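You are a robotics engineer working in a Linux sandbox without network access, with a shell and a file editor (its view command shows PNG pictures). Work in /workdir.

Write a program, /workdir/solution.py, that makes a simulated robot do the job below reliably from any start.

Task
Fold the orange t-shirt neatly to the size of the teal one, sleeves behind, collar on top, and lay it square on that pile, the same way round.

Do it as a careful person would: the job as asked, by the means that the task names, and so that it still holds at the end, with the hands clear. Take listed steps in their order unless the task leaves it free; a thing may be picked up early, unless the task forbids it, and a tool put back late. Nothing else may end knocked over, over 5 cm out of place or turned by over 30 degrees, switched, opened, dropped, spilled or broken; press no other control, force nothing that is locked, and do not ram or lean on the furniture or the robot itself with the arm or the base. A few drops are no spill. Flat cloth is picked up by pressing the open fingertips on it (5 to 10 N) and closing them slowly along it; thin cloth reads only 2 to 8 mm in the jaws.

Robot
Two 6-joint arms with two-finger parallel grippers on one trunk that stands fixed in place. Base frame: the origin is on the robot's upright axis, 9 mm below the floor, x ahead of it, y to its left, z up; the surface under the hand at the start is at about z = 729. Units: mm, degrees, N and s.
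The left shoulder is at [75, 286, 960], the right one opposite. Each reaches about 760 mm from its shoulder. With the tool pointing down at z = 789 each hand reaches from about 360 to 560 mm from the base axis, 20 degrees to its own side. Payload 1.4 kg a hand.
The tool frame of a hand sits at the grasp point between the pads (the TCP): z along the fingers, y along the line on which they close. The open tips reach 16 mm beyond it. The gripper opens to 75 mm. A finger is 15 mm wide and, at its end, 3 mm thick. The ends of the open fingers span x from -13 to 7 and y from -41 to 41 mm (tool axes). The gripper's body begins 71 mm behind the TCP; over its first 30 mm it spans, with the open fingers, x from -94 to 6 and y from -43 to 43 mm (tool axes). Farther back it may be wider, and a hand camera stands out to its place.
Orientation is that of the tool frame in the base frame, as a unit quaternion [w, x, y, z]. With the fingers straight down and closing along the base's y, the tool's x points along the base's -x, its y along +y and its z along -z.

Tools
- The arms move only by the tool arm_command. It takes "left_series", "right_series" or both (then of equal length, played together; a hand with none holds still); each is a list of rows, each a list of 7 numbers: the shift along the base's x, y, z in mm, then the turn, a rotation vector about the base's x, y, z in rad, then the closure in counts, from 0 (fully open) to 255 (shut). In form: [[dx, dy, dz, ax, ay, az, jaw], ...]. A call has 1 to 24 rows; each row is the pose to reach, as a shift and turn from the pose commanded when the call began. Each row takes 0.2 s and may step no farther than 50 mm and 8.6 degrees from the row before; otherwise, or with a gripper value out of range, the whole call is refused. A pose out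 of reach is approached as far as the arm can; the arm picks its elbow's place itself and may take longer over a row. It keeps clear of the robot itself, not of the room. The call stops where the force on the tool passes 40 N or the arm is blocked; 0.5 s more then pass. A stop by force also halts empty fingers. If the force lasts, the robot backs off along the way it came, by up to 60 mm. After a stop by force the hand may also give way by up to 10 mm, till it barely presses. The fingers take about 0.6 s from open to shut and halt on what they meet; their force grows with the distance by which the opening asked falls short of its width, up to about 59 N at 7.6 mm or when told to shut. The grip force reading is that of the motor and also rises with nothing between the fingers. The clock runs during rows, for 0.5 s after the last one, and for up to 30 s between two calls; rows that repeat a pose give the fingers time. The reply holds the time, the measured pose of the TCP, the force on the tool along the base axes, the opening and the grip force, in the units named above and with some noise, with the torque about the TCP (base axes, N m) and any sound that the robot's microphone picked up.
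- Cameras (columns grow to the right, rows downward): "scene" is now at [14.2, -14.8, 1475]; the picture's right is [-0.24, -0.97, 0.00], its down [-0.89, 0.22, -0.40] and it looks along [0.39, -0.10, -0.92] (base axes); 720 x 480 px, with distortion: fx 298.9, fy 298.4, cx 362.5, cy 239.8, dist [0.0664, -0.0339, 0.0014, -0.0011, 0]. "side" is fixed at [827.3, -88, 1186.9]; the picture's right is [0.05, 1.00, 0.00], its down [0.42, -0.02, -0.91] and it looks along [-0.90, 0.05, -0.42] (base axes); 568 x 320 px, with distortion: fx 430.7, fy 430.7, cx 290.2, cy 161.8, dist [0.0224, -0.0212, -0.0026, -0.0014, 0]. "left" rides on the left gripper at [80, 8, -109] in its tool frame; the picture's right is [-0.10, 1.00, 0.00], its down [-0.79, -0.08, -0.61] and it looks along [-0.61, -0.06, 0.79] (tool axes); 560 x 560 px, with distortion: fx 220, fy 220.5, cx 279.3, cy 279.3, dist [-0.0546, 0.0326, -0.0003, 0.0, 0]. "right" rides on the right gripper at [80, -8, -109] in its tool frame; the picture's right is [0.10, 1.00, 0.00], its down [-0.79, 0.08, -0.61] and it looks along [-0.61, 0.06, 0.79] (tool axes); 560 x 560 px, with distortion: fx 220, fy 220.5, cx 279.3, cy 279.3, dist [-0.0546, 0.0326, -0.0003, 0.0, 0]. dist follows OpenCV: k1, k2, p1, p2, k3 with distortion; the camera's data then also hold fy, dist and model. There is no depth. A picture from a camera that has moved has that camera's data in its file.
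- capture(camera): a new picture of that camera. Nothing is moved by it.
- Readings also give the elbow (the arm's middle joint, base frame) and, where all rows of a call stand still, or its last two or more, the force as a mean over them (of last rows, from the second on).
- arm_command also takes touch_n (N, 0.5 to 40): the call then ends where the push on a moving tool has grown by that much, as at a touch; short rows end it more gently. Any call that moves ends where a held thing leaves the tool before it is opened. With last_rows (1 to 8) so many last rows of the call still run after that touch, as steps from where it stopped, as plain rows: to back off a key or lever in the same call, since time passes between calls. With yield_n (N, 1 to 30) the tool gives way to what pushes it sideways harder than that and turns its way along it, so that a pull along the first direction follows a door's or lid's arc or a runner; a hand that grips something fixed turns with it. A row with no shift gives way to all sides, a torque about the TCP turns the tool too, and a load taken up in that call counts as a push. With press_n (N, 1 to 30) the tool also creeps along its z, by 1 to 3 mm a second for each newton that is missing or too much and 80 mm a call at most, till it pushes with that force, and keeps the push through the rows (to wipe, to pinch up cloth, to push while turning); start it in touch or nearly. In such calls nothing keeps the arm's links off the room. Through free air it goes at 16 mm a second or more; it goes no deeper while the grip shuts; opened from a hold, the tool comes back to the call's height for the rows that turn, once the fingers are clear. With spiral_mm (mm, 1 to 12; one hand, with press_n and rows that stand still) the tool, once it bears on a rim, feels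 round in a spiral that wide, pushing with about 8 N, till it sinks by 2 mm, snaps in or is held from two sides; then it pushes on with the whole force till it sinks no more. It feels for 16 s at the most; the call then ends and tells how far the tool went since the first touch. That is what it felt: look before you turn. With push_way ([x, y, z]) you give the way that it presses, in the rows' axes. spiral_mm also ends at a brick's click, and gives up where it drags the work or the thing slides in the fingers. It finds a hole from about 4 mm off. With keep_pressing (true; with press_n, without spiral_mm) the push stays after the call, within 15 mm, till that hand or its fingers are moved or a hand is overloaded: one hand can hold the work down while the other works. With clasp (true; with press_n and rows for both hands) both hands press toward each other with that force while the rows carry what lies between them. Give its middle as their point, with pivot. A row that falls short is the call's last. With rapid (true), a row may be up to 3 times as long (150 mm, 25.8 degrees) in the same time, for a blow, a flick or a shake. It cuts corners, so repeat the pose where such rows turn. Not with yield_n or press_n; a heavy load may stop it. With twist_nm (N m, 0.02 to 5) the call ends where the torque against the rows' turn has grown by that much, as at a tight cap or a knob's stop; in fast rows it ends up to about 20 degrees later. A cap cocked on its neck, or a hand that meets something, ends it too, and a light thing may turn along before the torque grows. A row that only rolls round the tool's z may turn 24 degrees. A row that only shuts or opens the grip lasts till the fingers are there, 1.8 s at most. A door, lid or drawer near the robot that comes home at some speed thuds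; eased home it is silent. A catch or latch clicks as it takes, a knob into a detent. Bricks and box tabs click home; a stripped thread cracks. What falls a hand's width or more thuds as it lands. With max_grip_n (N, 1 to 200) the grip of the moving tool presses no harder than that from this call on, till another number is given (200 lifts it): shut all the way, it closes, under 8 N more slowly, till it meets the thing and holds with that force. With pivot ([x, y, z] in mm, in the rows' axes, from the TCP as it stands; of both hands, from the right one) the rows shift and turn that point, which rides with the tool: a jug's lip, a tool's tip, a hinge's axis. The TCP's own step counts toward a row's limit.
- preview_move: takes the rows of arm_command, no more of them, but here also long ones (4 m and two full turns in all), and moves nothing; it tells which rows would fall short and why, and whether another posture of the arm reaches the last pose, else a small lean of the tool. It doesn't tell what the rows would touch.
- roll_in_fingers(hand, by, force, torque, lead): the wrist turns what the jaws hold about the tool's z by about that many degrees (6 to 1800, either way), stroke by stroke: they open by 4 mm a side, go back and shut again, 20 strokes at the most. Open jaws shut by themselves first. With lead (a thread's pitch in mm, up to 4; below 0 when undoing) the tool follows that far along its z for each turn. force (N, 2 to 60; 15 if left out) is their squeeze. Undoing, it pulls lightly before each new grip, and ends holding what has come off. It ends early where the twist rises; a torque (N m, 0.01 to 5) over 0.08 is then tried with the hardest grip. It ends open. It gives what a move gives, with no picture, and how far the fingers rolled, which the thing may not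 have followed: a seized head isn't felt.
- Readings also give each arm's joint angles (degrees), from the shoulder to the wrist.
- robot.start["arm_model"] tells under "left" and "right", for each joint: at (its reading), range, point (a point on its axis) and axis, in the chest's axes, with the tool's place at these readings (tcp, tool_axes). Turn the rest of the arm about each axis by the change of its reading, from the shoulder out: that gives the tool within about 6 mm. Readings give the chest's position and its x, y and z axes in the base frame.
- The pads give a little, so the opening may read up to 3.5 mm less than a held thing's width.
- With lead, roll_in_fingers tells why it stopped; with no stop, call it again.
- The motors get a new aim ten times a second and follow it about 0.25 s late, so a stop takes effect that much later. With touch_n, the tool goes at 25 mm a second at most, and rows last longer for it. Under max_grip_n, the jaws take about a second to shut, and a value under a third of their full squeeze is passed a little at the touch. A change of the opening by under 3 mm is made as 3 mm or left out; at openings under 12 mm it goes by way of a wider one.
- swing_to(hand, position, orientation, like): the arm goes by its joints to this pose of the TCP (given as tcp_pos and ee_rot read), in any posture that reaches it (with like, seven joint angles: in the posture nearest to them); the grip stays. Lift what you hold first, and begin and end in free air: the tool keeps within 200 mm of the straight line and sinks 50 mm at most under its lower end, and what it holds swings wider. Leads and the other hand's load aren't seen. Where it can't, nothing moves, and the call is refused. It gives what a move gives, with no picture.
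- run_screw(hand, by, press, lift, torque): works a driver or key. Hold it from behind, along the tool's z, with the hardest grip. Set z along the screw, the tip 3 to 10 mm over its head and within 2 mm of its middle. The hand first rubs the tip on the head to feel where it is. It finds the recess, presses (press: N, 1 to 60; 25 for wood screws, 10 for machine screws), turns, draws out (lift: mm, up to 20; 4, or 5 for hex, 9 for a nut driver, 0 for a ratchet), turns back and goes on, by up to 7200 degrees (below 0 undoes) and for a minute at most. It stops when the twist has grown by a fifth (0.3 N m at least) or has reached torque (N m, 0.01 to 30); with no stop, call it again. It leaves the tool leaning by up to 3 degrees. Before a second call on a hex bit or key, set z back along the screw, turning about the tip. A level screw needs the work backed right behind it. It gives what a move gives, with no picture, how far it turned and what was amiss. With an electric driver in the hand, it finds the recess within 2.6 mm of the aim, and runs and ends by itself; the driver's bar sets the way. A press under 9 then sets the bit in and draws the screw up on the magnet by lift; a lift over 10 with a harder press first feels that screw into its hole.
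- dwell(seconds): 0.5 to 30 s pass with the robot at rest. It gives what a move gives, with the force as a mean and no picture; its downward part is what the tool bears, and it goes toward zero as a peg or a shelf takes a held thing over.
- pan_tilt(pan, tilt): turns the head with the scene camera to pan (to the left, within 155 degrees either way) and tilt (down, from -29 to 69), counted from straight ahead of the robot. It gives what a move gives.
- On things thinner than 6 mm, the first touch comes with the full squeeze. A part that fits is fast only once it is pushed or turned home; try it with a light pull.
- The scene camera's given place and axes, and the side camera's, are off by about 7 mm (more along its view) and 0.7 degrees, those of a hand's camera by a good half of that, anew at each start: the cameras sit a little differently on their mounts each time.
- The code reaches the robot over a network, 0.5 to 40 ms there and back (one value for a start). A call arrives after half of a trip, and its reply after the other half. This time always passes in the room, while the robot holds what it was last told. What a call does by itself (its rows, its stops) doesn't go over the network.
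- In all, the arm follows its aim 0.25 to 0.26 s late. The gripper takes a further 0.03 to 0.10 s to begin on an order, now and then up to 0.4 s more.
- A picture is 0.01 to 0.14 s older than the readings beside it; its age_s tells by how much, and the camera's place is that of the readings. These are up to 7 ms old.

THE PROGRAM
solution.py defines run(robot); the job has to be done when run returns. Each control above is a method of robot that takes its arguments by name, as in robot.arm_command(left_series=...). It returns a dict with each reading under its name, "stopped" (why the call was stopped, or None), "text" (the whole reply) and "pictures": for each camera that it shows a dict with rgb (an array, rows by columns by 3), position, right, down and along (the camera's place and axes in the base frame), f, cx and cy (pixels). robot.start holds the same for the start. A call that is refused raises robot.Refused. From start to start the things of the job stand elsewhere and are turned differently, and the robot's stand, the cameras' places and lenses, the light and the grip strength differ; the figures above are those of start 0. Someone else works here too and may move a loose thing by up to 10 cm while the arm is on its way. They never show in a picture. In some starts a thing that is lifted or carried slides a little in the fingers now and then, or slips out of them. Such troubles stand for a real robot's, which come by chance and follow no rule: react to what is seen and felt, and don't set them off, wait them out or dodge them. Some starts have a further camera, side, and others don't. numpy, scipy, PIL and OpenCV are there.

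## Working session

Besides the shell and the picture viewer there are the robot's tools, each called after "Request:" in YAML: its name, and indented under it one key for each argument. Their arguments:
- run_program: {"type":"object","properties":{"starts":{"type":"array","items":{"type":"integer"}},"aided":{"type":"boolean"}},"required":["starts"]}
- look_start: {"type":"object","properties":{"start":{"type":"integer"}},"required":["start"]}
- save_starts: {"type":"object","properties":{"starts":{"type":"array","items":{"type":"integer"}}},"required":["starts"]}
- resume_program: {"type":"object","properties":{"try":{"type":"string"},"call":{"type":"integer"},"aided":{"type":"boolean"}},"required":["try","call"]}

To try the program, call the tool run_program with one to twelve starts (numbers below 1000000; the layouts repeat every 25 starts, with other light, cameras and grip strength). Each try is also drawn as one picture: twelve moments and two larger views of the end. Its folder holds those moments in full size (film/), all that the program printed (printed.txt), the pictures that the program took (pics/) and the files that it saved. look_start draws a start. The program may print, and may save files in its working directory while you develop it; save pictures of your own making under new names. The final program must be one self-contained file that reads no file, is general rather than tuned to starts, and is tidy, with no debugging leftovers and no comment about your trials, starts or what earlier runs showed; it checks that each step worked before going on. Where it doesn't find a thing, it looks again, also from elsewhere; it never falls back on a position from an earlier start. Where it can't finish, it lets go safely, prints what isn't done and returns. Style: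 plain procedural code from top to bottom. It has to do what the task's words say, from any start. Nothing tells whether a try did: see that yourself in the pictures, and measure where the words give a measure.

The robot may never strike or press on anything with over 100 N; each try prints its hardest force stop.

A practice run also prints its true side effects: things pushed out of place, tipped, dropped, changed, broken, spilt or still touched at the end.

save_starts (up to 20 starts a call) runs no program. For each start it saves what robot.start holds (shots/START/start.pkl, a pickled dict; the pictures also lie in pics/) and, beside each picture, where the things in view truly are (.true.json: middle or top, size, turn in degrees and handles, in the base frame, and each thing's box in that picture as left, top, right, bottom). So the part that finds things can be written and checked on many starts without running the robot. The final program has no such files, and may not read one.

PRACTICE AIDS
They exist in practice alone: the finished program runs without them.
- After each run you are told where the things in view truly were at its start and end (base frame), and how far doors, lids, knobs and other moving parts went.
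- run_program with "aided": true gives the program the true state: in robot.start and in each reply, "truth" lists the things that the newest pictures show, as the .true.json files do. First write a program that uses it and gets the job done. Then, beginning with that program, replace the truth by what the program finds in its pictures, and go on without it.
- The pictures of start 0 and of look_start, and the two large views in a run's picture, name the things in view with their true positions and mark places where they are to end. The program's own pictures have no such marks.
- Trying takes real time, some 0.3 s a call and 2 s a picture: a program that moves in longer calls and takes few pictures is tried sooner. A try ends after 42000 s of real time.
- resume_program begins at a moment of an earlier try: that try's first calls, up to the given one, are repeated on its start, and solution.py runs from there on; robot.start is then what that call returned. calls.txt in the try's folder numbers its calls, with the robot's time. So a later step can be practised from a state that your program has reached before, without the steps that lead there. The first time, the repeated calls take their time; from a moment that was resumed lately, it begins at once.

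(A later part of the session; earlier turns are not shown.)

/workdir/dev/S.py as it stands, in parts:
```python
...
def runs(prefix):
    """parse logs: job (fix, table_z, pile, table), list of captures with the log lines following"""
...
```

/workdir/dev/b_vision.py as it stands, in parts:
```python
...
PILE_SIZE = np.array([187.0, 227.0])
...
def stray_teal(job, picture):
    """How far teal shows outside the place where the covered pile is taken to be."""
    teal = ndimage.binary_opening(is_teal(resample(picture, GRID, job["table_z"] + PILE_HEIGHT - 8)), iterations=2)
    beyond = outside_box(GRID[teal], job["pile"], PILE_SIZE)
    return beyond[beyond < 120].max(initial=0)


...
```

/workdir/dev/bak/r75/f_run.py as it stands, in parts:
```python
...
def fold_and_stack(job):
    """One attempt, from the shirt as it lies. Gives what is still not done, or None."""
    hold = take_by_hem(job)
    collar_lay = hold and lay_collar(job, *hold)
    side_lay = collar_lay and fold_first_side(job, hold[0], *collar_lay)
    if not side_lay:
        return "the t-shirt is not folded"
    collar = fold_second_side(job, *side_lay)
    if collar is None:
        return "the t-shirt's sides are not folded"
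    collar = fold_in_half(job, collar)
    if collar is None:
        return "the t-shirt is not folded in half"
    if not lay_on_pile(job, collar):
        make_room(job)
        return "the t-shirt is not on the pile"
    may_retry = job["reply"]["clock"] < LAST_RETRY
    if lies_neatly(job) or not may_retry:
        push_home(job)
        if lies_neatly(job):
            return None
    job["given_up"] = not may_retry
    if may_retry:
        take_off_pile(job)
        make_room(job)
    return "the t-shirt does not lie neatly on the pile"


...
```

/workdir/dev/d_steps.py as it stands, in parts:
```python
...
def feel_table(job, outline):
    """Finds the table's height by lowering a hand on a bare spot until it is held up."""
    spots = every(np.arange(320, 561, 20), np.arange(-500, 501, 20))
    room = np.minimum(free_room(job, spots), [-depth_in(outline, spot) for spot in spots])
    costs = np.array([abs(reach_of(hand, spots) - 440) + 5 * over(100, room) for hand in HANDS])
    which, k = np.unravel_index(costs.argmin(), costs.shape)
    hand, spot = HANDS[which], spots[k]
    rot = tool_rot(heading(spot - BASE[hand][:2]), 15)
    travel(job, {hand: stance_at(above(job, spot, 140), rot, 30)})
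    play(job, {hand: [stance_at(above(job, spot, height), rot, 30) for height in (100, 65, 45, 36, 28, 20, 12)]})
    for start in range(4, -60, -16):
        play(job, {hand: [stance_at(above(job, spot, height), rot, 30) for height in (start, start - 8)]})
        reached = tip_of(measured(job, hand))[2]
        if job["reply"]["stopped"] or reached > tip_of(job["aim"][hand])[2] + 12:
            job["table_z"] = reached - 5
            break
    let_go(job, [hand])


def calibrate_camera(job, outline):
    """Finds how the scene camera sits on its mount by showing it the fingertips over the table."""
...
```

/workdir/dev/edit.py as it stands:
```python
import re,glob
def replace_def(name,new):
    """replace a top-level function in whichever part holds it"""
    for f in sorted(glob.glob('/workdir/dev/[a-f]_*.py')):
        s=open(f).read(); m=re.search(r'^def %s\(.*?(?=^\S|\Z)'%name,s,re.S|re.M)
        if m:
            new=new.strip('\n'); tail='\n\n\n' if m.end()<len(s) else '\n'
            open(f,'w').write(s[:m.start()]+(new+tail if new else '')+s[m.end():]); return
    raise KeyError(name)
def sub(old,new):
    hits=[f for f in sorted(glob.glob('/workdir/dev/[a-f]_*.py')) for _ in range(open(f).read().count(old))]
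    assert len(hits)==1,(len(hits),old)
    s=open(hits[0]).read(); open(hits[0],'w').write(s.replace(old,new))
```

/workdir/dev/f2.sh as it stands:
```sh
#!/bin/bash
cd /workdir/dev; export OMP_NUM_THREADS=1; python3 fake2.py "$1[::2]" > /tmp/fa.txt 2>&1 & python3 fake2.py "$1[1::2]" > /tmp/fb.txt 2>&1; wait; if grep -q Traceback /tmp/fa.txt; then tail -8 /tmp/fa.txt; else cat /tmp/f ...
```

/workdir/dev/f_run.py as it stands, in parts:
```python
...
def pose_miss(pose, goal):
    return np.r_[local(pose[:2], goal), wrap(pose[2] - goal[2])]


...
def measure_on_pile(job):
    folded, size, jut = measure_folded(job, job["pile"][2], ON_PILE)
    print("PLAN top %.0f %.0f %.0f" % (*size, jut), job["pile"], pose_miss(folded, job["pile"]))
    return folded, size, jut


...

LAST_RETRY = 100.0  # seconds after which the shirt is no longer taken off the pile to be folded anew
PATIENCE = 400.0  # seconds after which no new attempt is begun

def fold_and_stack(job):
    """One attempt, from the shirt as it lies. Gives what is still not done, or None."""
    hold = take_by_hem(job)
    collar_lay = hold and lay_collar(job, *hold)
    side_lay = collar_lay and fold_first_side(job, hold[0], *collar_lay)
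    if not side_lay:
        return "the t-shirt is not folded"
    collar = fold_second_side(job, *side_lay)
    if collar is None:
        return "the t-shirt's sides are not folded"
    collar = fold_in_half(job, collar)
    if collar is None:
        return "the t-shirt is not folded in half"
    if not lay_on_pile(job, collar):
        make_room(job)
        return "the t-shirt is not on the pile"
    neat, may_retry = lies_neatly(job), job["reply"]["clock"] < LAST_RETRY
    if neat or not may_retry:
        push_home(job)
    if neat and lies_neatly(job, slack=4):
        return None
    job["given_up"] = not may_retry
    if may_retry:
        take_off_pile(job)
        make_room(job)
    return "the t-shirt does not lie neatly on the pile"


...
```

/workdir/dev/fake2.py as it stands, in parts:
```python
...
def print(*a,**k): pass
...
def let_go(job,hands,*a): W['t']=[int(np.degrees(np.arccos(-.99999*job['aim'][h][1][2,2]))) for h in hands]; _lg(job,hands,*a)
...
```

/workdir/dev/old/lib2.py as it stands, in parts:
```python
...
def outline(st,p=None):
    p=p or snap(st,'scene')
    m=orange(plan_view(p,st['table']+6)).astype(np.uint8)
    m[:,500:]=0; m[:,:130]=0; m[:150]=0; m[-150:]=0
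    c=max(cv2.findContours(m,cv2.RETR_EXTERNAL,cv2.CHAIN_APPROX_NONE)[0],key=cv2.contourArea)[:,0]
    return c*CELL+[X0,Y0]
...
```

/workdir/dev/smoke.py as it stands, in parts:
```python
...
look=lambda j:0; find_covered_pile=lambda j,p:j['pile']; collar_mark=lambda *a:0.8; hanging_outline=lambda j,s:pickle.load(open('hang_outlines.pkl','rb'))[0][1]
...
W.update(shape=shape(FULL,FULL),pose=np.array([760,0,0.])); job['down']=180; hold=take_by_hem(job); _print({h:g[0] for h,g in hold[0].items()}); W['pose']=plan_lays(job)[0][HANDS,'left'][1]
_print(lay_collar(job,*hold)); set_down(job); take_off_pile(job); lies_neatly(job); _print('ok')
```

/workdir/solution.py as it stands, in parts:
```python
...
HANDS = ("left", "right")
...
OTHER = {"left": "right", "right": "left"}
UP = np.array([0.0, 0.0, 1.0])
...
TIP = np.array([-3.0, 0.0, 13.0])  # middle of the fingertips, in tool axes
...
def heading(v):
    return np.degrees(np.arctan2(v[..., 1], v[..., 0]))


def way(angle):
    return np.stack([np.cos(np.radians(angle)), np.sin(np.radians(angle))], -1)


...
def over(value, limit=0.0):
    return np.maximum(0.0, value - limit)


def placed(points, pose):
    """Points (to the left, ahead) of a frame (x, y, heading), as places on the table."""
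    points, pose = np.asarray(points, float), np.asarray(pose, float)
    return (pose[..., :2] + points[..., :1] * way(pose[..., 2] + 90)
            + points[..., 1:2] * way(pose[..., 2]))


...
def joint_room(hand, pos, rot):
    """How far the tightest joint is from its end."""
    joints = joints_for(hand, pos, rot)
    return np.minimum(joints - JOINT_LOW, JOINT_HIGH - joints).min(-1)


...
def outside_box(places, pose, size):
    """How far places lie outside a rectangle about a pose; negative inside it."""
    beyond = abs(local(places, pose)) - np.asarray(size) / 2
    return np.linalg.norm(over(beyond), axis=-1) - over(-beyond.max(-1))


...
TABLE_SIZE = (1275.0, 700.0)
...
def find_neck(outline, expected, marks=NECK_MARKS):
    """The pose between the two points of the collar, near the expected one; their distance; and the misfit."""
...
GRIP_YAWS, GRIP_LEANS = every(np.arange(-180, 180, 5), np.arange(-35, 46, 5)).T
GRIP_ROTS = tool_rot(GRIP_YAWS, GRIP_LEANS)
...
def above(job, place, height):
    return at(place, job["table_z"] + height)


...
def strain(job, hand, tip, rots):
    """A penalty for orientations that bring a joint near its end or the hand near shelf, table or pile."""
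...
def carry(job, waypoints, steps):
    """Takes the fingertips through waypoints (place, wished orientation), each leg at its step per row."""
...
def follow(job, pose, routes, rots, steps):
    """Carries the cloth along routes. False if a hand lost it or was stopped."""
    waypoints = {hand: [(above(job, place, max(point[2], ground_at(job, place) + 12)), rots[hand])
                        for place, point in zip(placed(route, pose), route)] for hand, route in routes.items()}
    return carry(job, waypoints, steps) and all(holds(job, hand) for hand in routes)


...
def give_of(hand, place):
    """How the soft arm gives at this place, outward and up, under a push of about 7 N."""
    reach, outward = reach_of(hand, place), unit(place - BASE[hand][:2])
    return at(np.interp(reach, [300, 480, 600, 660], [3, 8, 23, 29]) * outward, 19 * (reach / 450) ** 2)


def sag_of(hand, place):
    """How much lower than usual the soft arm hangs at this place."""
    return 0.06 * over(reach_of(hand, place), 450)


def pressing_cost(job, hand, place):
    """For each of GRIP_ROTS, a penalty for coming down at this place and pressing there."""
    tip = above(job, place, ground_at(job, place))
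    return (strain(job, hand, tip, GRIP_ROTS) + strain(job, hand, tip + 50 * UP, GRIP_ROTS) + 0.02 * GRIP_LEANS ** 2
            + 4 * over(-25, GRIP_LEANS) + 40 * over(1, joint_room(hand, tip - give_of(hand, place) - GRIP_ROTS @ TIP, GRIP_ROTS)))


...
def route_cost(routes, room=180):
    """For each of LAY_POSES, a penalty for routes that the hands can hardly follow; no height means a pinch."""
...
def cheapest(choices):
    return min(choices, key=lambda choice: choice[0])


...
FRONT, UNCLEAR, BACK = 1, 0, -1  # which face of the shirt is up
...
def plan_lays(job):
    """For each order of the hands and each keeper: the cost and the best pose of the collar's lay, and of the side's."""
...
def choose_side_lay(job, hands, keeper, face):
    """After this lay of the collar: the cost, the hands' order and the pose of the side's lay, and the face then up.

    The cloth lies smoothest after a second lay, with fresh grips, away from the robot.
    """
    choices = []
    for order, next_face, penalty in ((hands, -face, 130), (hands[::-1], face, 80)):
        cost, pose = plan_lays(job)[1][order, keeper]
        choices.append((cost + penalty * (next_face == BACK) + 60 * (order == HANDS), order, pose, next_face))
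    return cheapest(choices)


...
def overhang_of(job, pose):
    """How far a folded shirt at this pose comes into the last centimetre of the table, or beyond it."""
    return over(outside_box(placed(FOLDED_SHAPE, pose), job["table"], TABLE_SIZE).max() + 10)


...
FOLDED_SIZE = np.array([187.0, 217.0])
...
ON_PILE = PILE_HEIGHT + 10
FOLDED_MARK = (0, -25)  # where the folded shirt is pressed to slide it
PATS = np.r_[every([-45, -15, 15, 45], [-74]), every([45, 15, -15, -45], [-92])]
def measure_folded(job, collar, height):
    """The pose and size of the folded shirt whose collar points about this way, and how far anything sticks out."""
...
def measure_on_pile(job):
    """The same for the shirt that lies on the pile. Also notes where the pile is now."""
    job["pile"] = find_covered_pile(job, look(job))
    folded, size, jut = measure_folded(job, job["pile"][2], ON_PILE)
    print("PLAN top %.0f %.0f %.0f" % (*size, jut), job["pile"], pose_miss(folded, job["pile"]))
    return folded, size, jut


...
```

```bash
cd /workdir/dev && cat > /tmp/e3.py <<'EOF'
exec(open('/workdir/dev/edit.py').read())
replace_def('lies_neatly','''
def lies_neatly(job, slack):
    """Whether the shirt lies square on the pile, the size of the others, with nothing sticking out."""
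    folded, size, jut = measure_on_pile(job)
    miss, excess = abs(pose_miss(folded, job["pile"])), size - PILE_SIZE
    faults = [*abs(excess), *(miss[:2] + abs(excess) / 2), *(miss[:2] + excess / 2), miss[2], jut, stray_teal(job, look(job))]
    return np.all(faults < np.array([19, 19, 21, 21, 18, 18, 7, 13, 15]) + slack)
''')
sub('''    neat, may_retry = lies_neatly(job), job["reply"]["clock"] < LAST_RETRY
''','''    may_retry = job["reply"]["clock"] < LAST_RETRY
    neat = lies_neatly(job, slack=2 * min(job["reply"]["clock"] / LAST_RETRY, 1))
''')
sub('lies_neatly(job, slack=4)','lies_neatly(job, slack=5)')
sub('LAST_RETRY = 100.0','LAST_RETRY = 1200.0')
sub('PATIENCE = 400.0','PATIENCE = 2000.0')
sub('''            job["table_z"] = reached - 5
            break
    let_go(job, [hand])
''','''            job["table_z"] = reached - 5
            let_go(job, [hand])
            return
    let_go(job, [hand])
    raise LookupError("the table's top was not felt")
''')
EOF
python3 /tmp/e3.py; sed -i 's/find_covered_pile=lambda j,p:j\[.pile.\]/stray_teal=lambda j,p:0/' smoke.py fake2.py t8.py; sed -i 's/lies_neatly(job)/lies_neatly(job,0)/' smoke.py; python3 smoke.py | tail -3; ./f2.sh "[0,8,13,19]"; python3 sum.py 077 | cut -c1-330; python3 sum.py 078 | cut -c1-260 | head -8
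```

```text
{'left': array([346.8, 136.2]), 'right': array([ 346.8, -136.2])}
(('left', 'right'), 'left', array([560., -20.,   0.]), 1)
ok
 0 t l | S1a c[17] r49 j4 | S1a c[12] r138 j4 | S2 c[8] r75 j5 | H c[188,63] r19 j4 [552 -74  25]True 1| T c[] r404 j6 
 8 t l | S1a c[17] r49 j4 | S1a c[12] r138 j5 | S2 c[8] r75 j5 | H c[192,59] r19 j4 [552 -74  25]True 2| T c[] r404 j5 
13 t l | S1a c[17] r49 j4 | S1a c[12] r138 j5 | S2 c[8] r75 j6 | H c[192,45] r20 j6 [563 -29   5]True 2| T c[] r370 j10 
19 t r | S1a c[10] r50 j4 | S1a c[22] r32 j4 | S2 c[14] r88 j4 | H c[14867,116] r21 j4 [481  75 310]True 3| T c[] r256 j-18 
476 t321.2 make_room sp 373 HEM 268 (17 w101 m0.85) S1@67 side side S2@97 H4@109 sl sl PM127:86 PM128:7 sl T@135 NEAT push_home PM162:65 NEAT
477 t312.1 make_room sp 390 HEM 283 (19 w101 m0.83) S1@68 side side S2@98 H4@110 sl sl T@131 NEAT push_home NEAT
481 t620.4 make_room sp 409 HEM 263 (19 w99 m0.81) S1@67 side side side side sp 388 low1 460 low1 378 HEM 307 (112 w90 m0.20) (114 w92 m0.19) low1 448 HEM 292 (12 w99 m0.31) S1@215 side side side S2@258 H4@270 sl sl T@291 NEAT push_home NEAT
483 t350.3 make_room sp 390 !reach52 HEM 279 (21 w100 m0.77) S1@65 side side S2@95 H4@107 sl sl PM125:153 PM126:17 sl T@133 T@144 PM149:4 NEAT push_home PM170:138 NEAT
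484 t338.4 make_room sp 403 HEM 278 (23 w101 m0.83) S1@68 side side S2@98 H4@110 sl sl PM128:86 PM129:6 sl T@136 NEAT push_home PM163:62 PM169:16 NEAT
487 t405.3 make_room sl PM40:177 PM41:93 sp 416 HEM 261 (27 w105 m0.83) S1@73 side !reach88 side S2@104 H4@116 sl sl sl PM139:179 PM140:87 sl sl T@152 sl T@165 UNNEAT push_home BAD:pile Not done: the t-shirt does not lie neatly on the pile.
488 t386.4 make_room sp 358 low1 327 low1 427 HEM 260 (18 w93 m0.77) S1@91 side side S2@121 H4@133 sl sl PM151:79 PM152:17 sl T@159 NEAT push_home PM185:52 PM191:5 NEAT
491 t392.9 make_room sl PM41:169 PM42:65 sp 408 !reach62 HEM 263 (27 w95 m0.81) S1@75 side !reach90 side S2@106 H4@118 sl sl sl PM141:177 PM142:42 sl T@149 NEAT push_home PM177:151 NEAT
492 t362.6 make_room sp miss sp !reach50 380 HEM 248 (28 w102 m0.78) S1@76 side side S2@106 H4@118 sl sl PM136:105 PM137:4 sl T@144 NEAT push_home PM171:106 NEAT
494 t401.6 make_room sl PM41:141 PM42:285 PM43:13 draw_nearer low1 228 sp 385 low1 419 low1 407 sp 421 low1 378 low1 416 sp draw_nearer low1 398 low1 367 low1 403 low1 237 Not done: the pile is not back in its place. Not done: the t-shirt is not folded.
495 t409.2 make_room sl PM40:146 PM41:70 sl PM45:52 sp 416 HEM 287 (18 w102 m0.81) S1@78 side side S2@108 H4@120 sl sl sl PM143:172 PM144:36 sl T@151 NEAT push_home PM179:125 PM180:55 NEAT
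499 t680.6 make_room sp 376 HEM 280 (21 w102 m0.79) S1@66 side side S2@96 H4@108 sl !stopped in row 1 (left hand): 118 miss !stopped in row 5 (right hand):127 miss !stopped in row 5 (left hand): 136 miss !stopped in row 1 (right hand):146 miss !stopped in row 5 (right hand):155 miss BAD:half sp !reach164 402 low1 332 low1 444 lo
500 t297.1 make_room sp 399 HEM 264 (21 w102 m0.79) S1@65 side side S2@95 H4@107 sl sl T@129 NEAT push_home NEAT
503 t375.6 make_room sp 408 HEM 287 (13 w98 m0.86) S1@67 side side side side S2@123 H4@135 sl sl sl T@162 NEAT push_home NEAT
510 t313.6 make_room sp 398 HEM 285 (22 w98 m0.80) S1@67 side side S2@97 H4@109 sl sl T@132 NEAT push_home NEAT
511 t305.2 make_room sp 380 HEM 231 (31 w92 m0.79) S1@64 side side S2@94 H4@106 sl sl PM124:24 sl T@132 PM149:3 NEAT push_home NEAT
513 t427.1 make_room sp 363 low1 310 low1 363 low1 500 low1 379 HEM 278 (19 w104 m0.77) S1@121 side side S2@151 H4@163 sl sl PM182:78 PM183:14 sl T@190 NEAT push_home PM216:50 UNNEAT BAD:pile Not done: the t-shirt does not lie neatly on the pile.
519 t402.7 make_room sl PM40:149 PM41:284 PM42:11 draw_nearer low1 260 low1 333 low1 489 low1 442 HEM 288 (14 w104 m0.27) S1@119 side miss miss miss sp 431 draw_nearer low1 473 low1 448 Not done: the pile is not back in its place. Not done: the t-shirt is not 
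521 t307.2 make_room sp 445 HEM 285 (24 w96 m0.85) S1@69 side !reach84 side S2@100 H4@112 sl sl T@133 NEAT push_home NEAT
524 t354.5 make_room sp 374 HEM 248 (30 w100 m0.80) S1@66 side side S2@96 H4@108 sl sl PM127:89 PM128:4 sl T@135 NEAT push_home PM162:59 NEAT
```

```bash
cd /workdir/dev && cat > final.sh <<'EOF'
#!/bin/bash
cd /workdir/dev; cat [a-f]_*.py | grep -v -E '^\s*print\("(PLAN|STEP)' | sed 's/neck, width, cost = find_neck(outline, pose)/neck = find_neck(outline, pose)[0]/' | python3 -c "
import sys
s=sys.stdin.read()
s=s.replace('''    folded, size, jut = measure_folded(job, job[\"pile\"][2], ON_PILE)
    return folded, size, jut
''','''    return measure_folded(job, job[\"pile\"][2], ON_PILE)
''')
open('/workdir/solution.py','w').write(s)"
python3 -B - <<'PY'
import ast,re,sys
sys.path.insert(0,'/workdir'); import solution
s=open('/workdir/solution.py').read(); t=ast.parse(s)
for n in t.body:
    names=[n.name] if isinstance(n,ast.FunctionDef) else [x.id for tg in getattr(n,'targets',[]) for x in ast.walk(tg) if isinstance(x,ast.Name)]
    for k in names:
        if len(re.findall(r'\b%s\b'%k,s))<2 and k!='run': print('unused',k)
    if isinstance(n,ast.FunctionDef):
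        st={x.id for x in ast.walk(n) if isinstance(x,ast.Name) and isinstance(x.ctx,ast.Store)}|{a.arg for a in n.args.args}
        ld={x.id for x in ast.walk(n) if isinstance(x,ast.Name) and isinstance(x.ctx,ast.Load)}
        if st-ld-{'_'}: print('unused in',n.name,st-ld-{'_'})
print(len(s.split('\n')),'lines; longest',max(map(len,s.split('\n'))),'; over 120:',sum(len(l)>120 for l in s.split('\n')))
PY
grep -n "print(" /workdir/solution.py
EOF
chmod +x final.sh; ./final.sh; awk 'length>120{print FILENAME":"FNR": "$0}' [a-f]_*.py | grep -v PLAN
```

```text
1731 lines; longest 132 ; over 120: 21
1724:            print("Not done: the pile is not back in its place.")
1730:    print(f"Not done: {undone}." if undone else "The t-shirt lies folded on the pile.")
b_vision.py:118: FOLDED_SHAPE = mirrored([(45, -111), (81, -106), (87, -40), (88, 76), (82, 86), (61, 93), (49, 103), (39, 96), (15, 92)])
b_vision.py:198:         points = np.c_[u + widening * np.clip(u / 47, -1, 1), v + (left_slope * over(u, 60) + right_slope * over(-u, 60)) / 50]
c_hands.py:49:     rolls = np.unwrap([wrap(heading(wished[:, 1]) - 90 - heading(tip - BASE[hand])) for tip, wished, _ in wishes], period=360)
c_hands.py:113:             + 4 * over(-25, GRIP_LEANS) + 40 * over(1, joint_room(hand, tip - give_of(hand, place) - GRIP_ROTS @ TIP, GRIP_ROTS)))
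c_hands.py:202:     return outside_box(place, job["table"], TABLE_SIZE) < -15 and not -20 < outside_box(place, job["pile"], PILE_SIZE) < 24
d_steps.py:216:             cost += 2 * route_cost({hand: [corners[corners[:, 1].argmax()]], OTHER[hand]: routes[OTHER[hand]][-1:]}, 120)
e_fold.py:20:     return np.c_[start + np.outer(1 - np.cos(turns), np.subtract(end, start)) / 2, 14 + rise * over(np.sin(turns)) ** 1.6]
e_fold.py:29:         follow(job, pose, {hand: route[-1] + onward + np.outer([0, 40], UP) for hand, route in routes.items()}, rots, [15, 25])
e_fold.py:35:     """For each order of the hands and each keeper: the cost and the best pose of the collar's lay, and of the side's."""
e_fold.py:72:     return cheapest((cost + 2 * over(cost, 250) + choose_side_lay(job, hands, keeper, FRONT)[0] + 150 * (hands != wished),
e_fold.py:137:     """Of the shirt as the side's lay leaves it: the neck's pose, or None; how far from the middle line the fold runs."""
e_fold.py:217: HALF_FOLD = np.array([(0.04, 52), (0.16, 112), (0.34, 147), (0.56, 140), (0.79, 91), (0.95, 43), (1, 30)])  # share, height
f_run.py:36:     """The cost of sliding the uncovered pile to a pose, the hand with the point that it presses, and the poses on the way.
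f_run.py:44:         choices.append((cost + np.linalg.norm(mark - 30 * course) / 2 + abs(mark @ way(heading(course) + 90)), {hand: mark}, poses))
f_run.py:107:         cost = awry + np.max([strain(dict(job, pile=goal), hand, above(job, place, 14), GRIP_ROTS) for place in places], 0) / 2
f_run.py:161:     fits = [least_squares(misses, np.r_[outline.mean(0), collar + turn, FOLDED_SIZE], loss="soft_l1", f_scale=3, max_nfev=40)
f_run.py:217:             cost = (draw_grip(dict(job, pile=berth), hand, DRAW_GRIP * [side, 1], start)[0] + 8 * overhang_of(job, start)
f_run.py:240:     return np.array([(*step, height + sag_of(hand, placed(step, job["pile"]))) for step, (_, height) in zip(points, profile)])
f_run.py:269:         places = [place for place in placed(PATS, pile) if (pressing_cost(job, hand, place) + askew).min() < 60 and place[0] > 215]
f_run.py:275:             carry(job, {hand: [(above(job, place, height), rot) for place in places for height in (100, 60, 40, 40, 100)]},
f_run.py:319:     faults = [*abs(excess), *(miss[:2] + abs(excess) / 2), *(miss[:2] + excess / 2), miss[2], jut, stray_teal(job, look(job))]
```

```bash
cd /workdir/dev && cat > /tmp/e4.py <<'EOF'
exec(open('/workdir/dev/edit.py').read())
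sub('(49, 103), (39, 96), (15, 92)])','(49, 103),\n                         (39, 96), (15, 92)])')
sub('''        points = np.c_[u + widening * np.clip(u / 47, -1, 1), v + (left_slope * over(u, 60) + right_slope * over(-u, 60)) / 50]
''','''        points = np.c_[u + widening * np.clip(u / 47, -1, 1),
                       v + (left_slope * over(u, 60) + right_slope * over(-u, 60)) / 50]
''')
sub('''for tip, wished, _ in wishes], period=360)''','''for tip, wished, _ in wishes],
                      period=360)''')
sub('''    return (strain(job, hand, tip, GRIP_ROTS) + strain(job, hand, tip + 50 * UP, GRIP_ROTS) + 0.02 * GRIP_LEANS ** 2
            + 4 * over(-25, GRIP_LEANS) + 40 * over(1, joint_room(hand, tip - give_of(hand, place) - GRIP_ROTS @ TIP, GRIP_ROTS)))
''','''    pressed = tip - give_of(hand, place) - GRIP_ROTS @ TIP
    return (strain(job, hand, tip, GRIP_ROTS) + strain(job, hand, tip + 50 * UP, GRIP_ROTS) + 0.02 * GRIP_LEANS ** 2
            + 4 * over(-25, GRIP_LEANS) + 40 * over(1, joint_room(hand, pressed, GRIP_ROTS)))
''')
sub('''    return outside_box(place, job["table"], TABLE_SIZE) < -15 and not -20 < outside_box(place, job["pile"], PILE_SIZE) < 24
''','''    return (outside_box(place, job["table"], TABLE_SIZE) < -15
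            and not -20 < outside_box(place, job["pile"], PILE_SIZE) < 24)
''')
sub('''            cost += 2 * route_cost({hand: [corners[corners[:, 1].argmax()]], OTHER[hand]: routes[OTHER[hand]][-1:]}, 120)
''','''            lowest = corners[corners[:, 1].argmax()]
            cost += 2 * route_cost({hand: [lowest], OTHER[hand]: routes[OTHER[hand]][-1:]}, 120)
''')
sub('''np.subtract(end, start)) / 2, 14 + rise''','''np.subtract(end, start)) / 2,
                 14 + rise''')
sub('''        follow(job, pose, {hand: route[-1] + onward + np.outer([0, 40], UP) for hand, route in routes.items()}, rots, [15, 25])
''','''        away = {hand: route[-1] + onward + np.outer([0, 40], UP) for hand, route in routes.items()}
        follow(job, pose, away, rots, [15, 25])
''')
sub('''the cost and the best pose of the collar's lay, and of the side's."""''','''cost and best pose of the collar's lay, and of the side's."""''')
sub('''    return cheapest((cost + 2 * over(cost, 250) + choose_side_lay(job, hands, keeper, FRONT)[0] + 150 * (hands != wished),
                     hands, keeper, pose) for (hands, keeper), (cost, pose) in plan_lays(job)[0].items())
''','''    choices = []
    for (hands, keeper), (cost, pose) in plan_lays(job)[0].items():
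        side_cost = choose_side_lay(job, hands, keeper, FRONT)[0]
        choices.append((cost + 2 * over(cost, 250) + side_cost + 150 * (hands != wished), hands, keeper, pose))
    return cheapest(choices)
''')
sub('''"""Of the shirt as the side's lay leaves it: the neck's pose, or None; how far from the middle line the fold runs."""''','''"""After the side's lay: the neck's pose, or None; and how far from the middle line the fold runs."""''')
sub('''HALF_FOLD = np.array([(0.04, 52), (0.16, 112), (0.34, 147), (0.56, 140), (0.79, 91), (0.95, 43), (1, 30)])  # share, height''','''HALF_FOLD = [(0.04, 52), (0.16, 112), (0.34, 147), (0.56, 140), (0.79, 91), (0.95, 43), (1, 30)]  # share, height''')
sub('''to a pose, the hand with the point that it presses, and the poses on the way.''','''to a pose, the hand with the point it presses, and the poses passed.''')
sub('''        choices.append((cost + np.linalg.norm(mark - 30 * course) / 2 + abs(mark @ way(heading(course) + 90)), {hand: mark}, poses))
''','''        off_lead = np.linalg.norm(mark - 30 * course) / 2 + abs(mark @ way(heading(course) + 90))
        choices.append((cost + off_lead, {hand: mark}, poses))
''')
sub('''        cost = awry + np.max([strain(dict(job, pile=goal), hand, above(job, place, 14), GRIP_ROTS) for place in places], 0) / 2
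''','''        strains = [strain(dict(job, pile=goal), hand, above(job, place, 14), GRIP_ROTS) for place in places]
        cost = awry + np.max(strains, 0) / 2
''')
sub('''    fits = [least_squares(misses, np.r_[outline.mean(0), collar + turn, FOLDED_SIZE], loss="soft_l1", f_scale=3, max_nfev=40)
            for turn in (-25, 0, 25)]
''','''    guesses = [np.r_[outline.mean(0), collar + turn, FOLDED_SIZE] for turn in (-25, 0, 25)]
    fits = [least_squares(misses, guess, loss="soft_l1", f_scale=3, max_nfev=40) for guess in guesses]
''')
sub('''start)[0] + 8 * overhang_of(job, start)
                    + min(pressing_cost(job, slider, placed(FOLDED_MARK, start)).min() for slider in HANDS) / 2
                    + over(''','''start)[0]
                    + min(pressing_cost(job, slider, placed(FOLDED_MARK, start)).min() for slider in HANDS) / 2
                    + 8 * overhang_of(job, start) + over(''')
sub('''    return np.array([(*step, height + sag_of(hand, placed(step, job["pile"]))) for step, (_, height) in zip(points, profile)])
''','''    return np.array([(*step, height + sag_of(hand, placed(step, job["pile"])))
                     for step, (_, height) in zip(points, profile)])
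''')
sub('''placed(PATS, pile) if (pressing''','''placed(PATS, pile)
                  if (pressing''')
sub('''            carry(job, {hand: [(above(job, place, height), rot) for place in places for height in (100, 60, 40, 40, 100)]},
                  [40, 20, 8, 8, 25] * len(places))
''','''            pats = [(above(job, place, height), rot) for place in places for height in (100, 60, 40, 40, 100)]
            carry(job, {hand: pats}, [40, 20, 8, 8, 25] * len(places))
''')
sub('''    faults = [*abs(excess), *(miss[:2] + abs(excess) / 2), *(miss[:2] + excess / 2), miss[2], jut, stray_teal(job, look(job))]
    return np.all(faults < np.array([19, 19, 21, 21, 18, 18, 7, 13, 15]) + slack)
''','''    off_edges, overhang = miss[:2] + abs(excess) / 2, miss[:2] + excess / 2
    faults = [max(abs(excess)), max(off_edges), max(overhang), miss[2], jut, stray_teal(job, look(job))]
    return np.all(faults < np.array([19, 21, 18, 7, 13, 15]) + slack)
''')
EOF
python3 /tmp/e4.py && ./final.sh && python3 smoke.py | tail -1 && ./f2.sh "[0,8,16,19]"; mkdir -p bak/r79; cp [a-f]_*.py ../solution.py bak/r79/
```

```text
1747 lines; longest 120 ; over 120: 0
1740:            print("Not done: the pile is not back in its place.")
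1746:    print(f"Not done: {undone}." if undone else "The t-shirt lies folded on the pile.")
ok
 0 t l | S1a c[17] r49 j4 | S1a c[12] r138 j4 | S2 c[8] r75 j5 | H c[188,63] r19 j4 [552 -74  25]True 1| T c[] r404 j6 
 8 t l | S1a c[17] r49 j4 | S1a c[12] r138 j5 | S2 c[8] r75 j5 | H c[192,59] r19 j4 [552 -74  25]True 2| T c[] r404 j5 
16 a r | S1a c[4] r27 j-27 | S1a c[23] r69 j4 | S2 c[13] r85 j4 | H c[15094,96] r22 j4 [538 207 330]True 2| T c[] r337 j7 
19 t r | S1a c[10] r50 j4 | S1a c[22] r32 j4 | S2 c[14] r88 j4 | H c[14867,116] r21 j4 [481  75 310]True 3| T c[] r256 j-18 
```

Request:
run_program:
  starts: [700,702,704,706,708,710,712,714,716,718,720,722]
  aided: false

```text
start 700: the program ran to its end; ended at 304 s after 148 calls; force stops 0; side effects: none; picture: runs/079_start700/film.png
truly, at the start (base frame, mm): orange t-shirt middle [343.0, -12.0, 754.0], its own corners (two of the hem, then the upper outer ends) [[311.0, -31.0, 726.0], [359.0, -30.0, 726.0], [416.0, -67.0, 725.0], [294.0, 70.0, 725.0]], the middle of its top edge [391.0, 31.0, 725.0], 20% lying open; folded teal t-shirt middle [385.0, -482.0, 755.0], turned -90.0 degrees; folded blue t-shirt middle [383.0, -479.0, 734.0], turned -93.0 degrees
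truly, at the end (base frame, mm): orange t-shirt middle [386.0, -485.0, 778.0], its own corners (two of the hem, then the upper outer ends) [[473.0, -440.0, 776.0], [460.0, -478.0, 773.0], [411.0, -440.0, 786.0], [414.0, -527.0, 776.0]], the middle of its top edge [500.0, -483.0, 766.0], 27% lying open; folded teal t-shirt middle [385.0, -482.0, 755.0], turned -90.0 degrees; folded blue t-shirt middle [383.0, -479.0, 734.0], turned -93.0 degrees
The t-shirt lies folded on the pile.

start 702: the program ran to its end; ended at 402 s after 200 calls; force stops 0; side effects: none; picture: runs/079_start702/film.png
truly, at the start (base frame, mm): orange t-shirt middle [523.0, 119.0, 750.0], its own corners (two of the hem, then the upper outer ends) [[490.0, 136.0, 722.0], [515.0, 96.0, 722.0], [512.0, 28.0, 722.0], [569.0, 202.0, 722.0]], the middle of its top edge [585.0, 99.0, 722.0], 21% lying open; folded teal t-shirt middle [357.0, -204.0, 752.0], turned -132.0 degrees; folded blue t-shirt middle [355.0, -203.0, 730.0], turned -135.0 degrees
truly, at the end (base frame, mm): orange t-shirt middle [347.0, -205.0, 775.0], its own corners (two of the hem, then the upper outer ends) [[431.0, -246.0, 769.0], [378.0, -278.0, 771.0], [363.0, -197.0, 777.0], [348.0, -215.0, 779.0]], the middle of its top edge [419.0, -303.0, 764.0], 28% lying open; folded teal t-shirt middle [357.0, -204.0, 752.0], turned -132.0 degrees; folded blue t-shirt middle [355.0, -203.0, 730.0], turned -135.0 degrees
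The t-shirt lies folded on the pile.

start 704: the program ran to its end; ended at 491 s after 265 calls; force stops 0; side effects: none; picture: runs/079_start704/film.png
truly, at the start (base frame, mm): orange t-shirt middle [403.0, -93.0, 745.0], its own corners (two of the hem, then the upper outer ends) [[369.0, -105.0, 717.0], [415.0, -114.0, 717.0], [464.0, -161.0, 716.0], [373.0, -3.0, 716.0]], the middle of its top edge [460.0, -60.0, 717.0], 21% lying open; folded teal t-shirt middle [494.0, -526.0, 746.0], turned -108.0 degrees; folded blue t-shirt middle [492.0, -520.0, 725.0], turned -110.0 degrees
truly, at the end (base frame, mm): orange t-shirt middle [476.0, -533.0, 770.0], its own corners (two of the hem, then the upper outer ends) [[599.0, -496.0, 763.0], [559.0, -616.0, 766.0], [433.0, -518.0, 770.0], [487.0, -583.0, 781.0]], the middle of its top edge [581.0, -577.0, 766.0], 29% lying open; folded teal t-shirt middle [494.0, -526.0, 746.0], turned -108.0 degrees; folded blue t-shirt middle [492.0, -520.0, 725.0], turned -110.0 degrees
The t-shirt lies folded on the pile.

start 706: the program ran to its end; ended at 305 s after 156 calls; force stops 0; side effects: none; picture: runs/079_start706/film.png
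truly, at the start (base frame, mm): orange t-shirt middle [559.0, 140.0, 742.0], its own corners (two of the hem, then the upper outer ends) [[527.0, 158.0, 714.0], [551.0, 117.0, 714.0], [547.0, 49.0, 713.0], [606.0, 223.0, 713.0]], the middle of its top edge [621.0, 119.0, 714.0], 21% lying open; folded teal t-shirt middle [365.0, -252.0, 744.0], turned -120.0 degrees; folded blue t-shirt middle [371.0, -245.0, 722.0], turned -123.0 degrees
truly, at the end (base frame, mm): orange t-shirt middle [355.0, -251.0, 766.0], its own corners (two of the hem, then the upper outer ends) [[446.0, -254.0, 763.0], [421.0, -340.0, 760.0], [295.0, -225.0, 759.0], [364.0, -279.0, 769.0]], the middle of its top edge [461.0, -313.0, 756.0], 28% lying open; folded teal t-shirt middle [365.0, -252.0, 744.0], turned -120.0 degrees; folded blue t-shirt middle [371.0, -245.0, 722.0], turned -123.0 degrees
The t-shirt lies folded on the pile.

start 708: the program ran to its end; ended at 658 s after 318 calls; force stops 1, the hardest at 40 N; side effects: none; picture: runs/079_start708/film.png
truly, at the start (base frame, mm): orange t-shirt middle [375.0, 40.0, 759.0], its own corners (two of the hem, then the upper outer ends) [[339.0, 30.0, 730.0], [385.0, 18.0, 730.0], [430.0, -33.0, 730.0], [351.0, 133.0, 730.0]], the middle of its top edge [434.0, 68.0, 730.0], 20% lying open; folded teal t-shirt middle [491.0, -379.0, 760.0], turned -75.0 degrees; folded blue t-shirt middle [490.0, -370.0, 739.0], turned -78.0 degrees
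truly, at the end (base frame, mm): orange t-shirt middle [485.0, -383.0, 783.0], its own corners (two of the hem, then the upper outer ends) [[562.0, -350.0, 776.0], [578.0, -377.0, 781.0], [465.0, -416.0, 779.0], [531.0, -421.0, 786.0]], the middle of its top edge [596.0, -364.0, 783.0], 26% lying open; folded teal t-shirt middle [491.0, -379.0, 760.0], turned -75.0 degrees; folded blue t-shirt middle [490.0, -370.0, 739.0], turned -78.0 degrees
The t-shirt lies folded on the pile.

start 710: the program ran to its end; ended at 306 s after 160 calls; force stops 0; side effects: none; picture: runs/079_start710/film.png
truly, at the start (base frame, mm): orange t-shirt middle [382.0, -192.0, 746.0], its own corners (two of the hem, then the upper outer ends) [[352.0, -170.0, 717.0], [371.0, -214.0, 717.0], [360.0, -281.0, 717.0], [439.0, -115.0, 717.0]], the middle of its top edge [441.0, -220.0, 717.0], 21% lying open; folded teal t-shirt middle [335.0, -465.0, 747.0], turned -145.0 degrees; folded blue t-shirt middle [335.0, -462.0, 726.0], turned -148.0 degrees
truly, at the end (base frame, mm): orange t-shirt middle [330.0, -457.0, 770.0], its own corners (two of the hem, then the upper outer ends) [[419.0, -523.0, 769.0], [369.0, -530.0, 763.0], [382.0, -463.0, 784.0], [311.0, -407.0, 765.0]], the middle of its top edge [404.0, -546.0, 761.0], 27% lying open; folded teal t-shirt middle [335.0, -465.0, 747.0], turned -145.0 degrees; folded blue t-shirt middle [335.0, -462.0, 726.0], turned -148.0 degrees
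The t-shirt lies folded on the pile.

start 712: the program ran to its end; ended at 813 s after 357 calls; force stops 0; side effects: none; picture: runs/079_start712/film.png
truly, at the start (base frame, mm): orange t-shirt middle [381.0, 243.0, 741.0], its own corners (two of the hem, then the upper outer ends) [[348.0, 226.0, 712.0], [395.0, 223.0, 712.0], [450.0, 182.0, 712.0], [339.0, 329.0, 712.0]], the middle of its top edge [433.0, 282.0, 712.0], 20% lying open; folded teal t-shirt middle [473.0, -75.0, 742.0], turned -112.0 degrees; folded blue t-shirt middle [472.0, -69.0, 721.0], turned -115.0 degrees
truly, at the end (base frame, mm): orange t-shirt middle [467.0, -82.0, 765.0], its own corners (two of the hem, then the upper outer ends) [[575.0, -75.0, 759.0], [559.0, -161.0, 762.0], [433.0, -78.0, 757.0], [465.0, -130.0, 775.0]], the middle of its top edge [565.0, -126.0, 765.0], 28% lying open
The t-shirt lies folded on the pile.

start 714: the program ran to its end; ended at 296 s after 155 calls; force stops 0; side effects: none; picture: runs/079_start714/film.png
truly, at the start (base frame, mm): orange t-shirt middle [299.0, -94.0, 747.0], its own corners (two of the hem, then the upper outer ends) [[263.0, -103.0, 718.0], [309.0, -116.0, 718.0], [353.0, -168.0, 718.0], [276.0, -1.0, 718.0]], the middle of its top edge [358.0, -67.0, 718.0], 21% lying open; folded teal t-shirt middle [442.0, -596.0, 748.0], turned -65.0 degrees; folded blue t-shirt middle [439.0, -596.0, 727.0], turned -68.0 degrees
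truly, at the end (base frame, mm): orange t-shirt middle [444.0, -599.0, 770.0], its own corners (two of the hem, then the upper outer ends) [[531.0, -562.0, 768.0], [514.0, -611.0, 764.0], [458.0, -537.0, 775.0], [407.0, -628.0, 766.0]], the middle of its top edge [552.0, -556.0, 755.0], 27% lying open; folded teal t-shirt middle [442.0, -596.0, 748.0], turned -65.0 degrees; folded blue t-shirt middle [439.0, -596.0, 727.0], turned -68.0 degrees
The t-shirt lies folded on the pile.

start 716: the program ran to its end; ended at 372 s after 179 calls; force stops 0; side effects: none; picture: runs/079_start716/film.png
truly, at the start (base frame, mm): orange t-shirt middle [381.0, 139.0, 757.0], its own corners (two of the hem, then the upper outer ends) [[349.0, 122.0, 729.0], [396.0, 119.0, 729.0], [451.0, 79.0, 729.0], [338.0, 224.0, 729.0]], the middle of its top edge [433.0, 179.0, 729.0], 21% lying open
truly, at the end (base frame, mm): orange t-shirt middle [675.0, -29.0, 780.0], its own corners (two of the hem, then the upper outer ends) [[755.0, 40.0, 777.0], [785.0, -20.0, 783.0], [650.0, -15.0, 774.0], [715.0, -64.0, 785.0]], the middle of its top edge [785.0, -4.0, 783.0], 28% lying open
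The t-shirt lies folded on the pile.

start 718: the program ran to its end; ended at 303 s after 153 calls; force stops 0; side effects: none; picture: runs/079_start718/film.png
truly, at the start (base frame, mm): orange t-shirt middle [439.0, 54.0, 751.0], its own corners (two of the hem, then the upper outer ends) [[402.0, 52.0, 722.0], [444.0, 31.0, 722.0], [477.0, -28.0, 722.0], [435.0, 150.0, 722.0]], the middle of its top edge [502.0, 70.0, 722.0], 21% lying open; folded teal t-shirt middle [450.0, -296.0, 752.0], turned -120.0 degrees; folded blue t-shirt middle [449.0, -287.0, 731.0], turned -123.0 degrees
truly, at the end (base frame, mm): orange t-shirt middle [450.0, -301.0, 774.0], its own corners (two of the hem, then the upper outer ends) [[541.0, -335.0, 769.0], [517.0, -382.0, 782.0], [477.0, -276.0, 776.0], [416.0, -352.0, 779.0]], the middle of its top edge [525.0, -388.0, 782.0], 28% lying open; folded teal t-shirt middle [450.0, -296.0, 752.0], turned -120.0 degrees; folded blue t-shirt middle [449.0, -287.0, 731.0], turned -123.0 degrees
The t-shirt lies folded on the pile.

start 720: the program ran to its end; ended at 820 s after 357 calls; force stops 0; side effects: none; picture: runs/079_start720/film.png
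truly, at the start (base frame, mm): orange t-shirt middle [311.0, 167.0, 755.0], its own corners (two of the hem, then the upper outer ends) [[299.0, 132.0, 727.0], [335.0, 162.0, 727.0], [403.0, 169.0, 726.0], [222.0, 201.0, 726.0]], the middle of its top edge [322.0, 231.0, 727.0], 21% lying open
truly, at the end (base frame, mm): orange t-shirt middle [663.0, 57.0, 778.0], its own corners (two of the hem, then the upper outer ends) [[730.0, 125.0, 774.0], [744.0, 69.0, 776.0], [684.0, 81.0, 772.0], [688.0, 36.0, 789.0]], the middle of its top edge [771.0, 98.0, 767.0], 29% lying open
The t-shirt lies folded on the pile.

start 722: the program ran to its end; ended at 321 s after 160 calls; force stops 0; side effects: none; picture: runs/079_start722/film.png
truly, at the start (base frame, mm): orange t-shirt middle [414.0, -101.0, 754.0], its own corners (two of the hem, then the upper outer ends) [[377.0, -99.0, 726.0], [416.0, -125.0, 726.0], [442.0, -188.0, 725.0], [420.0, -6.0, 725.0]], the middle of its top edge [478.0, -93.0, 725.0], 21% lying open; folded teal t-shirt middle [489.0, -416.0, 755.0], turned -63.0 degrees; folded blue t-shirt middle [486.0, -417.0, 734.0], turned -65.0 degrees
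truly, at the end (base frame, mm): orange t-shirt middle [491.0, -416.0, 778.0], its own corners (two of the hem, then the upper outer ends) [[574.0, -352.0, 776.0], [564.0, -395.0, 776.0], [478.0, -347.0, 785.0], [470.0, -414.0, 771.0]], the middle of its top edge [587.0, -369.0, 780.0], 25% lying open; folded teal t-shirt middle [489.0, -416.0, 755.0], turned -63.0 degrees; folded blue t-shirt middle [486.0, -417.0, 734.0], turned -65.0 degrees
The t-shirt lies folded on the pile.
```

```bash
cd /workdir/runs/079_start704; ls . film | head -40; ls pics | tail -4; head -5 calls.txt; python3 -c "
from PIL import Image; import glob
print(Image.open('film.png').size,[(f,Image.open(f).size) for f in sorted(glob.glob('film/*.png'))[-3:]])"
```

```text
.:
calls.txt
film
film.png
pics
printed.txt
solution.py

film:
00_0s.png
01_30s.png
02_67s.png
03_113s.png
04_193s.png
05_240s.png
06_301s.png
07_354s.png
08_428s.png
09_465s.png
10_491s.png
11_491s.png
289_scene.json
289_scene.png
290_scene.json
290_scene.png
1 2.8 s arm_command
2 3.9 s pan_tilt
3 3.9 s capture
4 4.9 s capture
5 7.3 s arm_command
(1280, 1000) [('film/09_465s.png', (640, 400)), ('film/10_491s.png', (640, 400)), ('film/11_491s.png', (640, 400))]
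```

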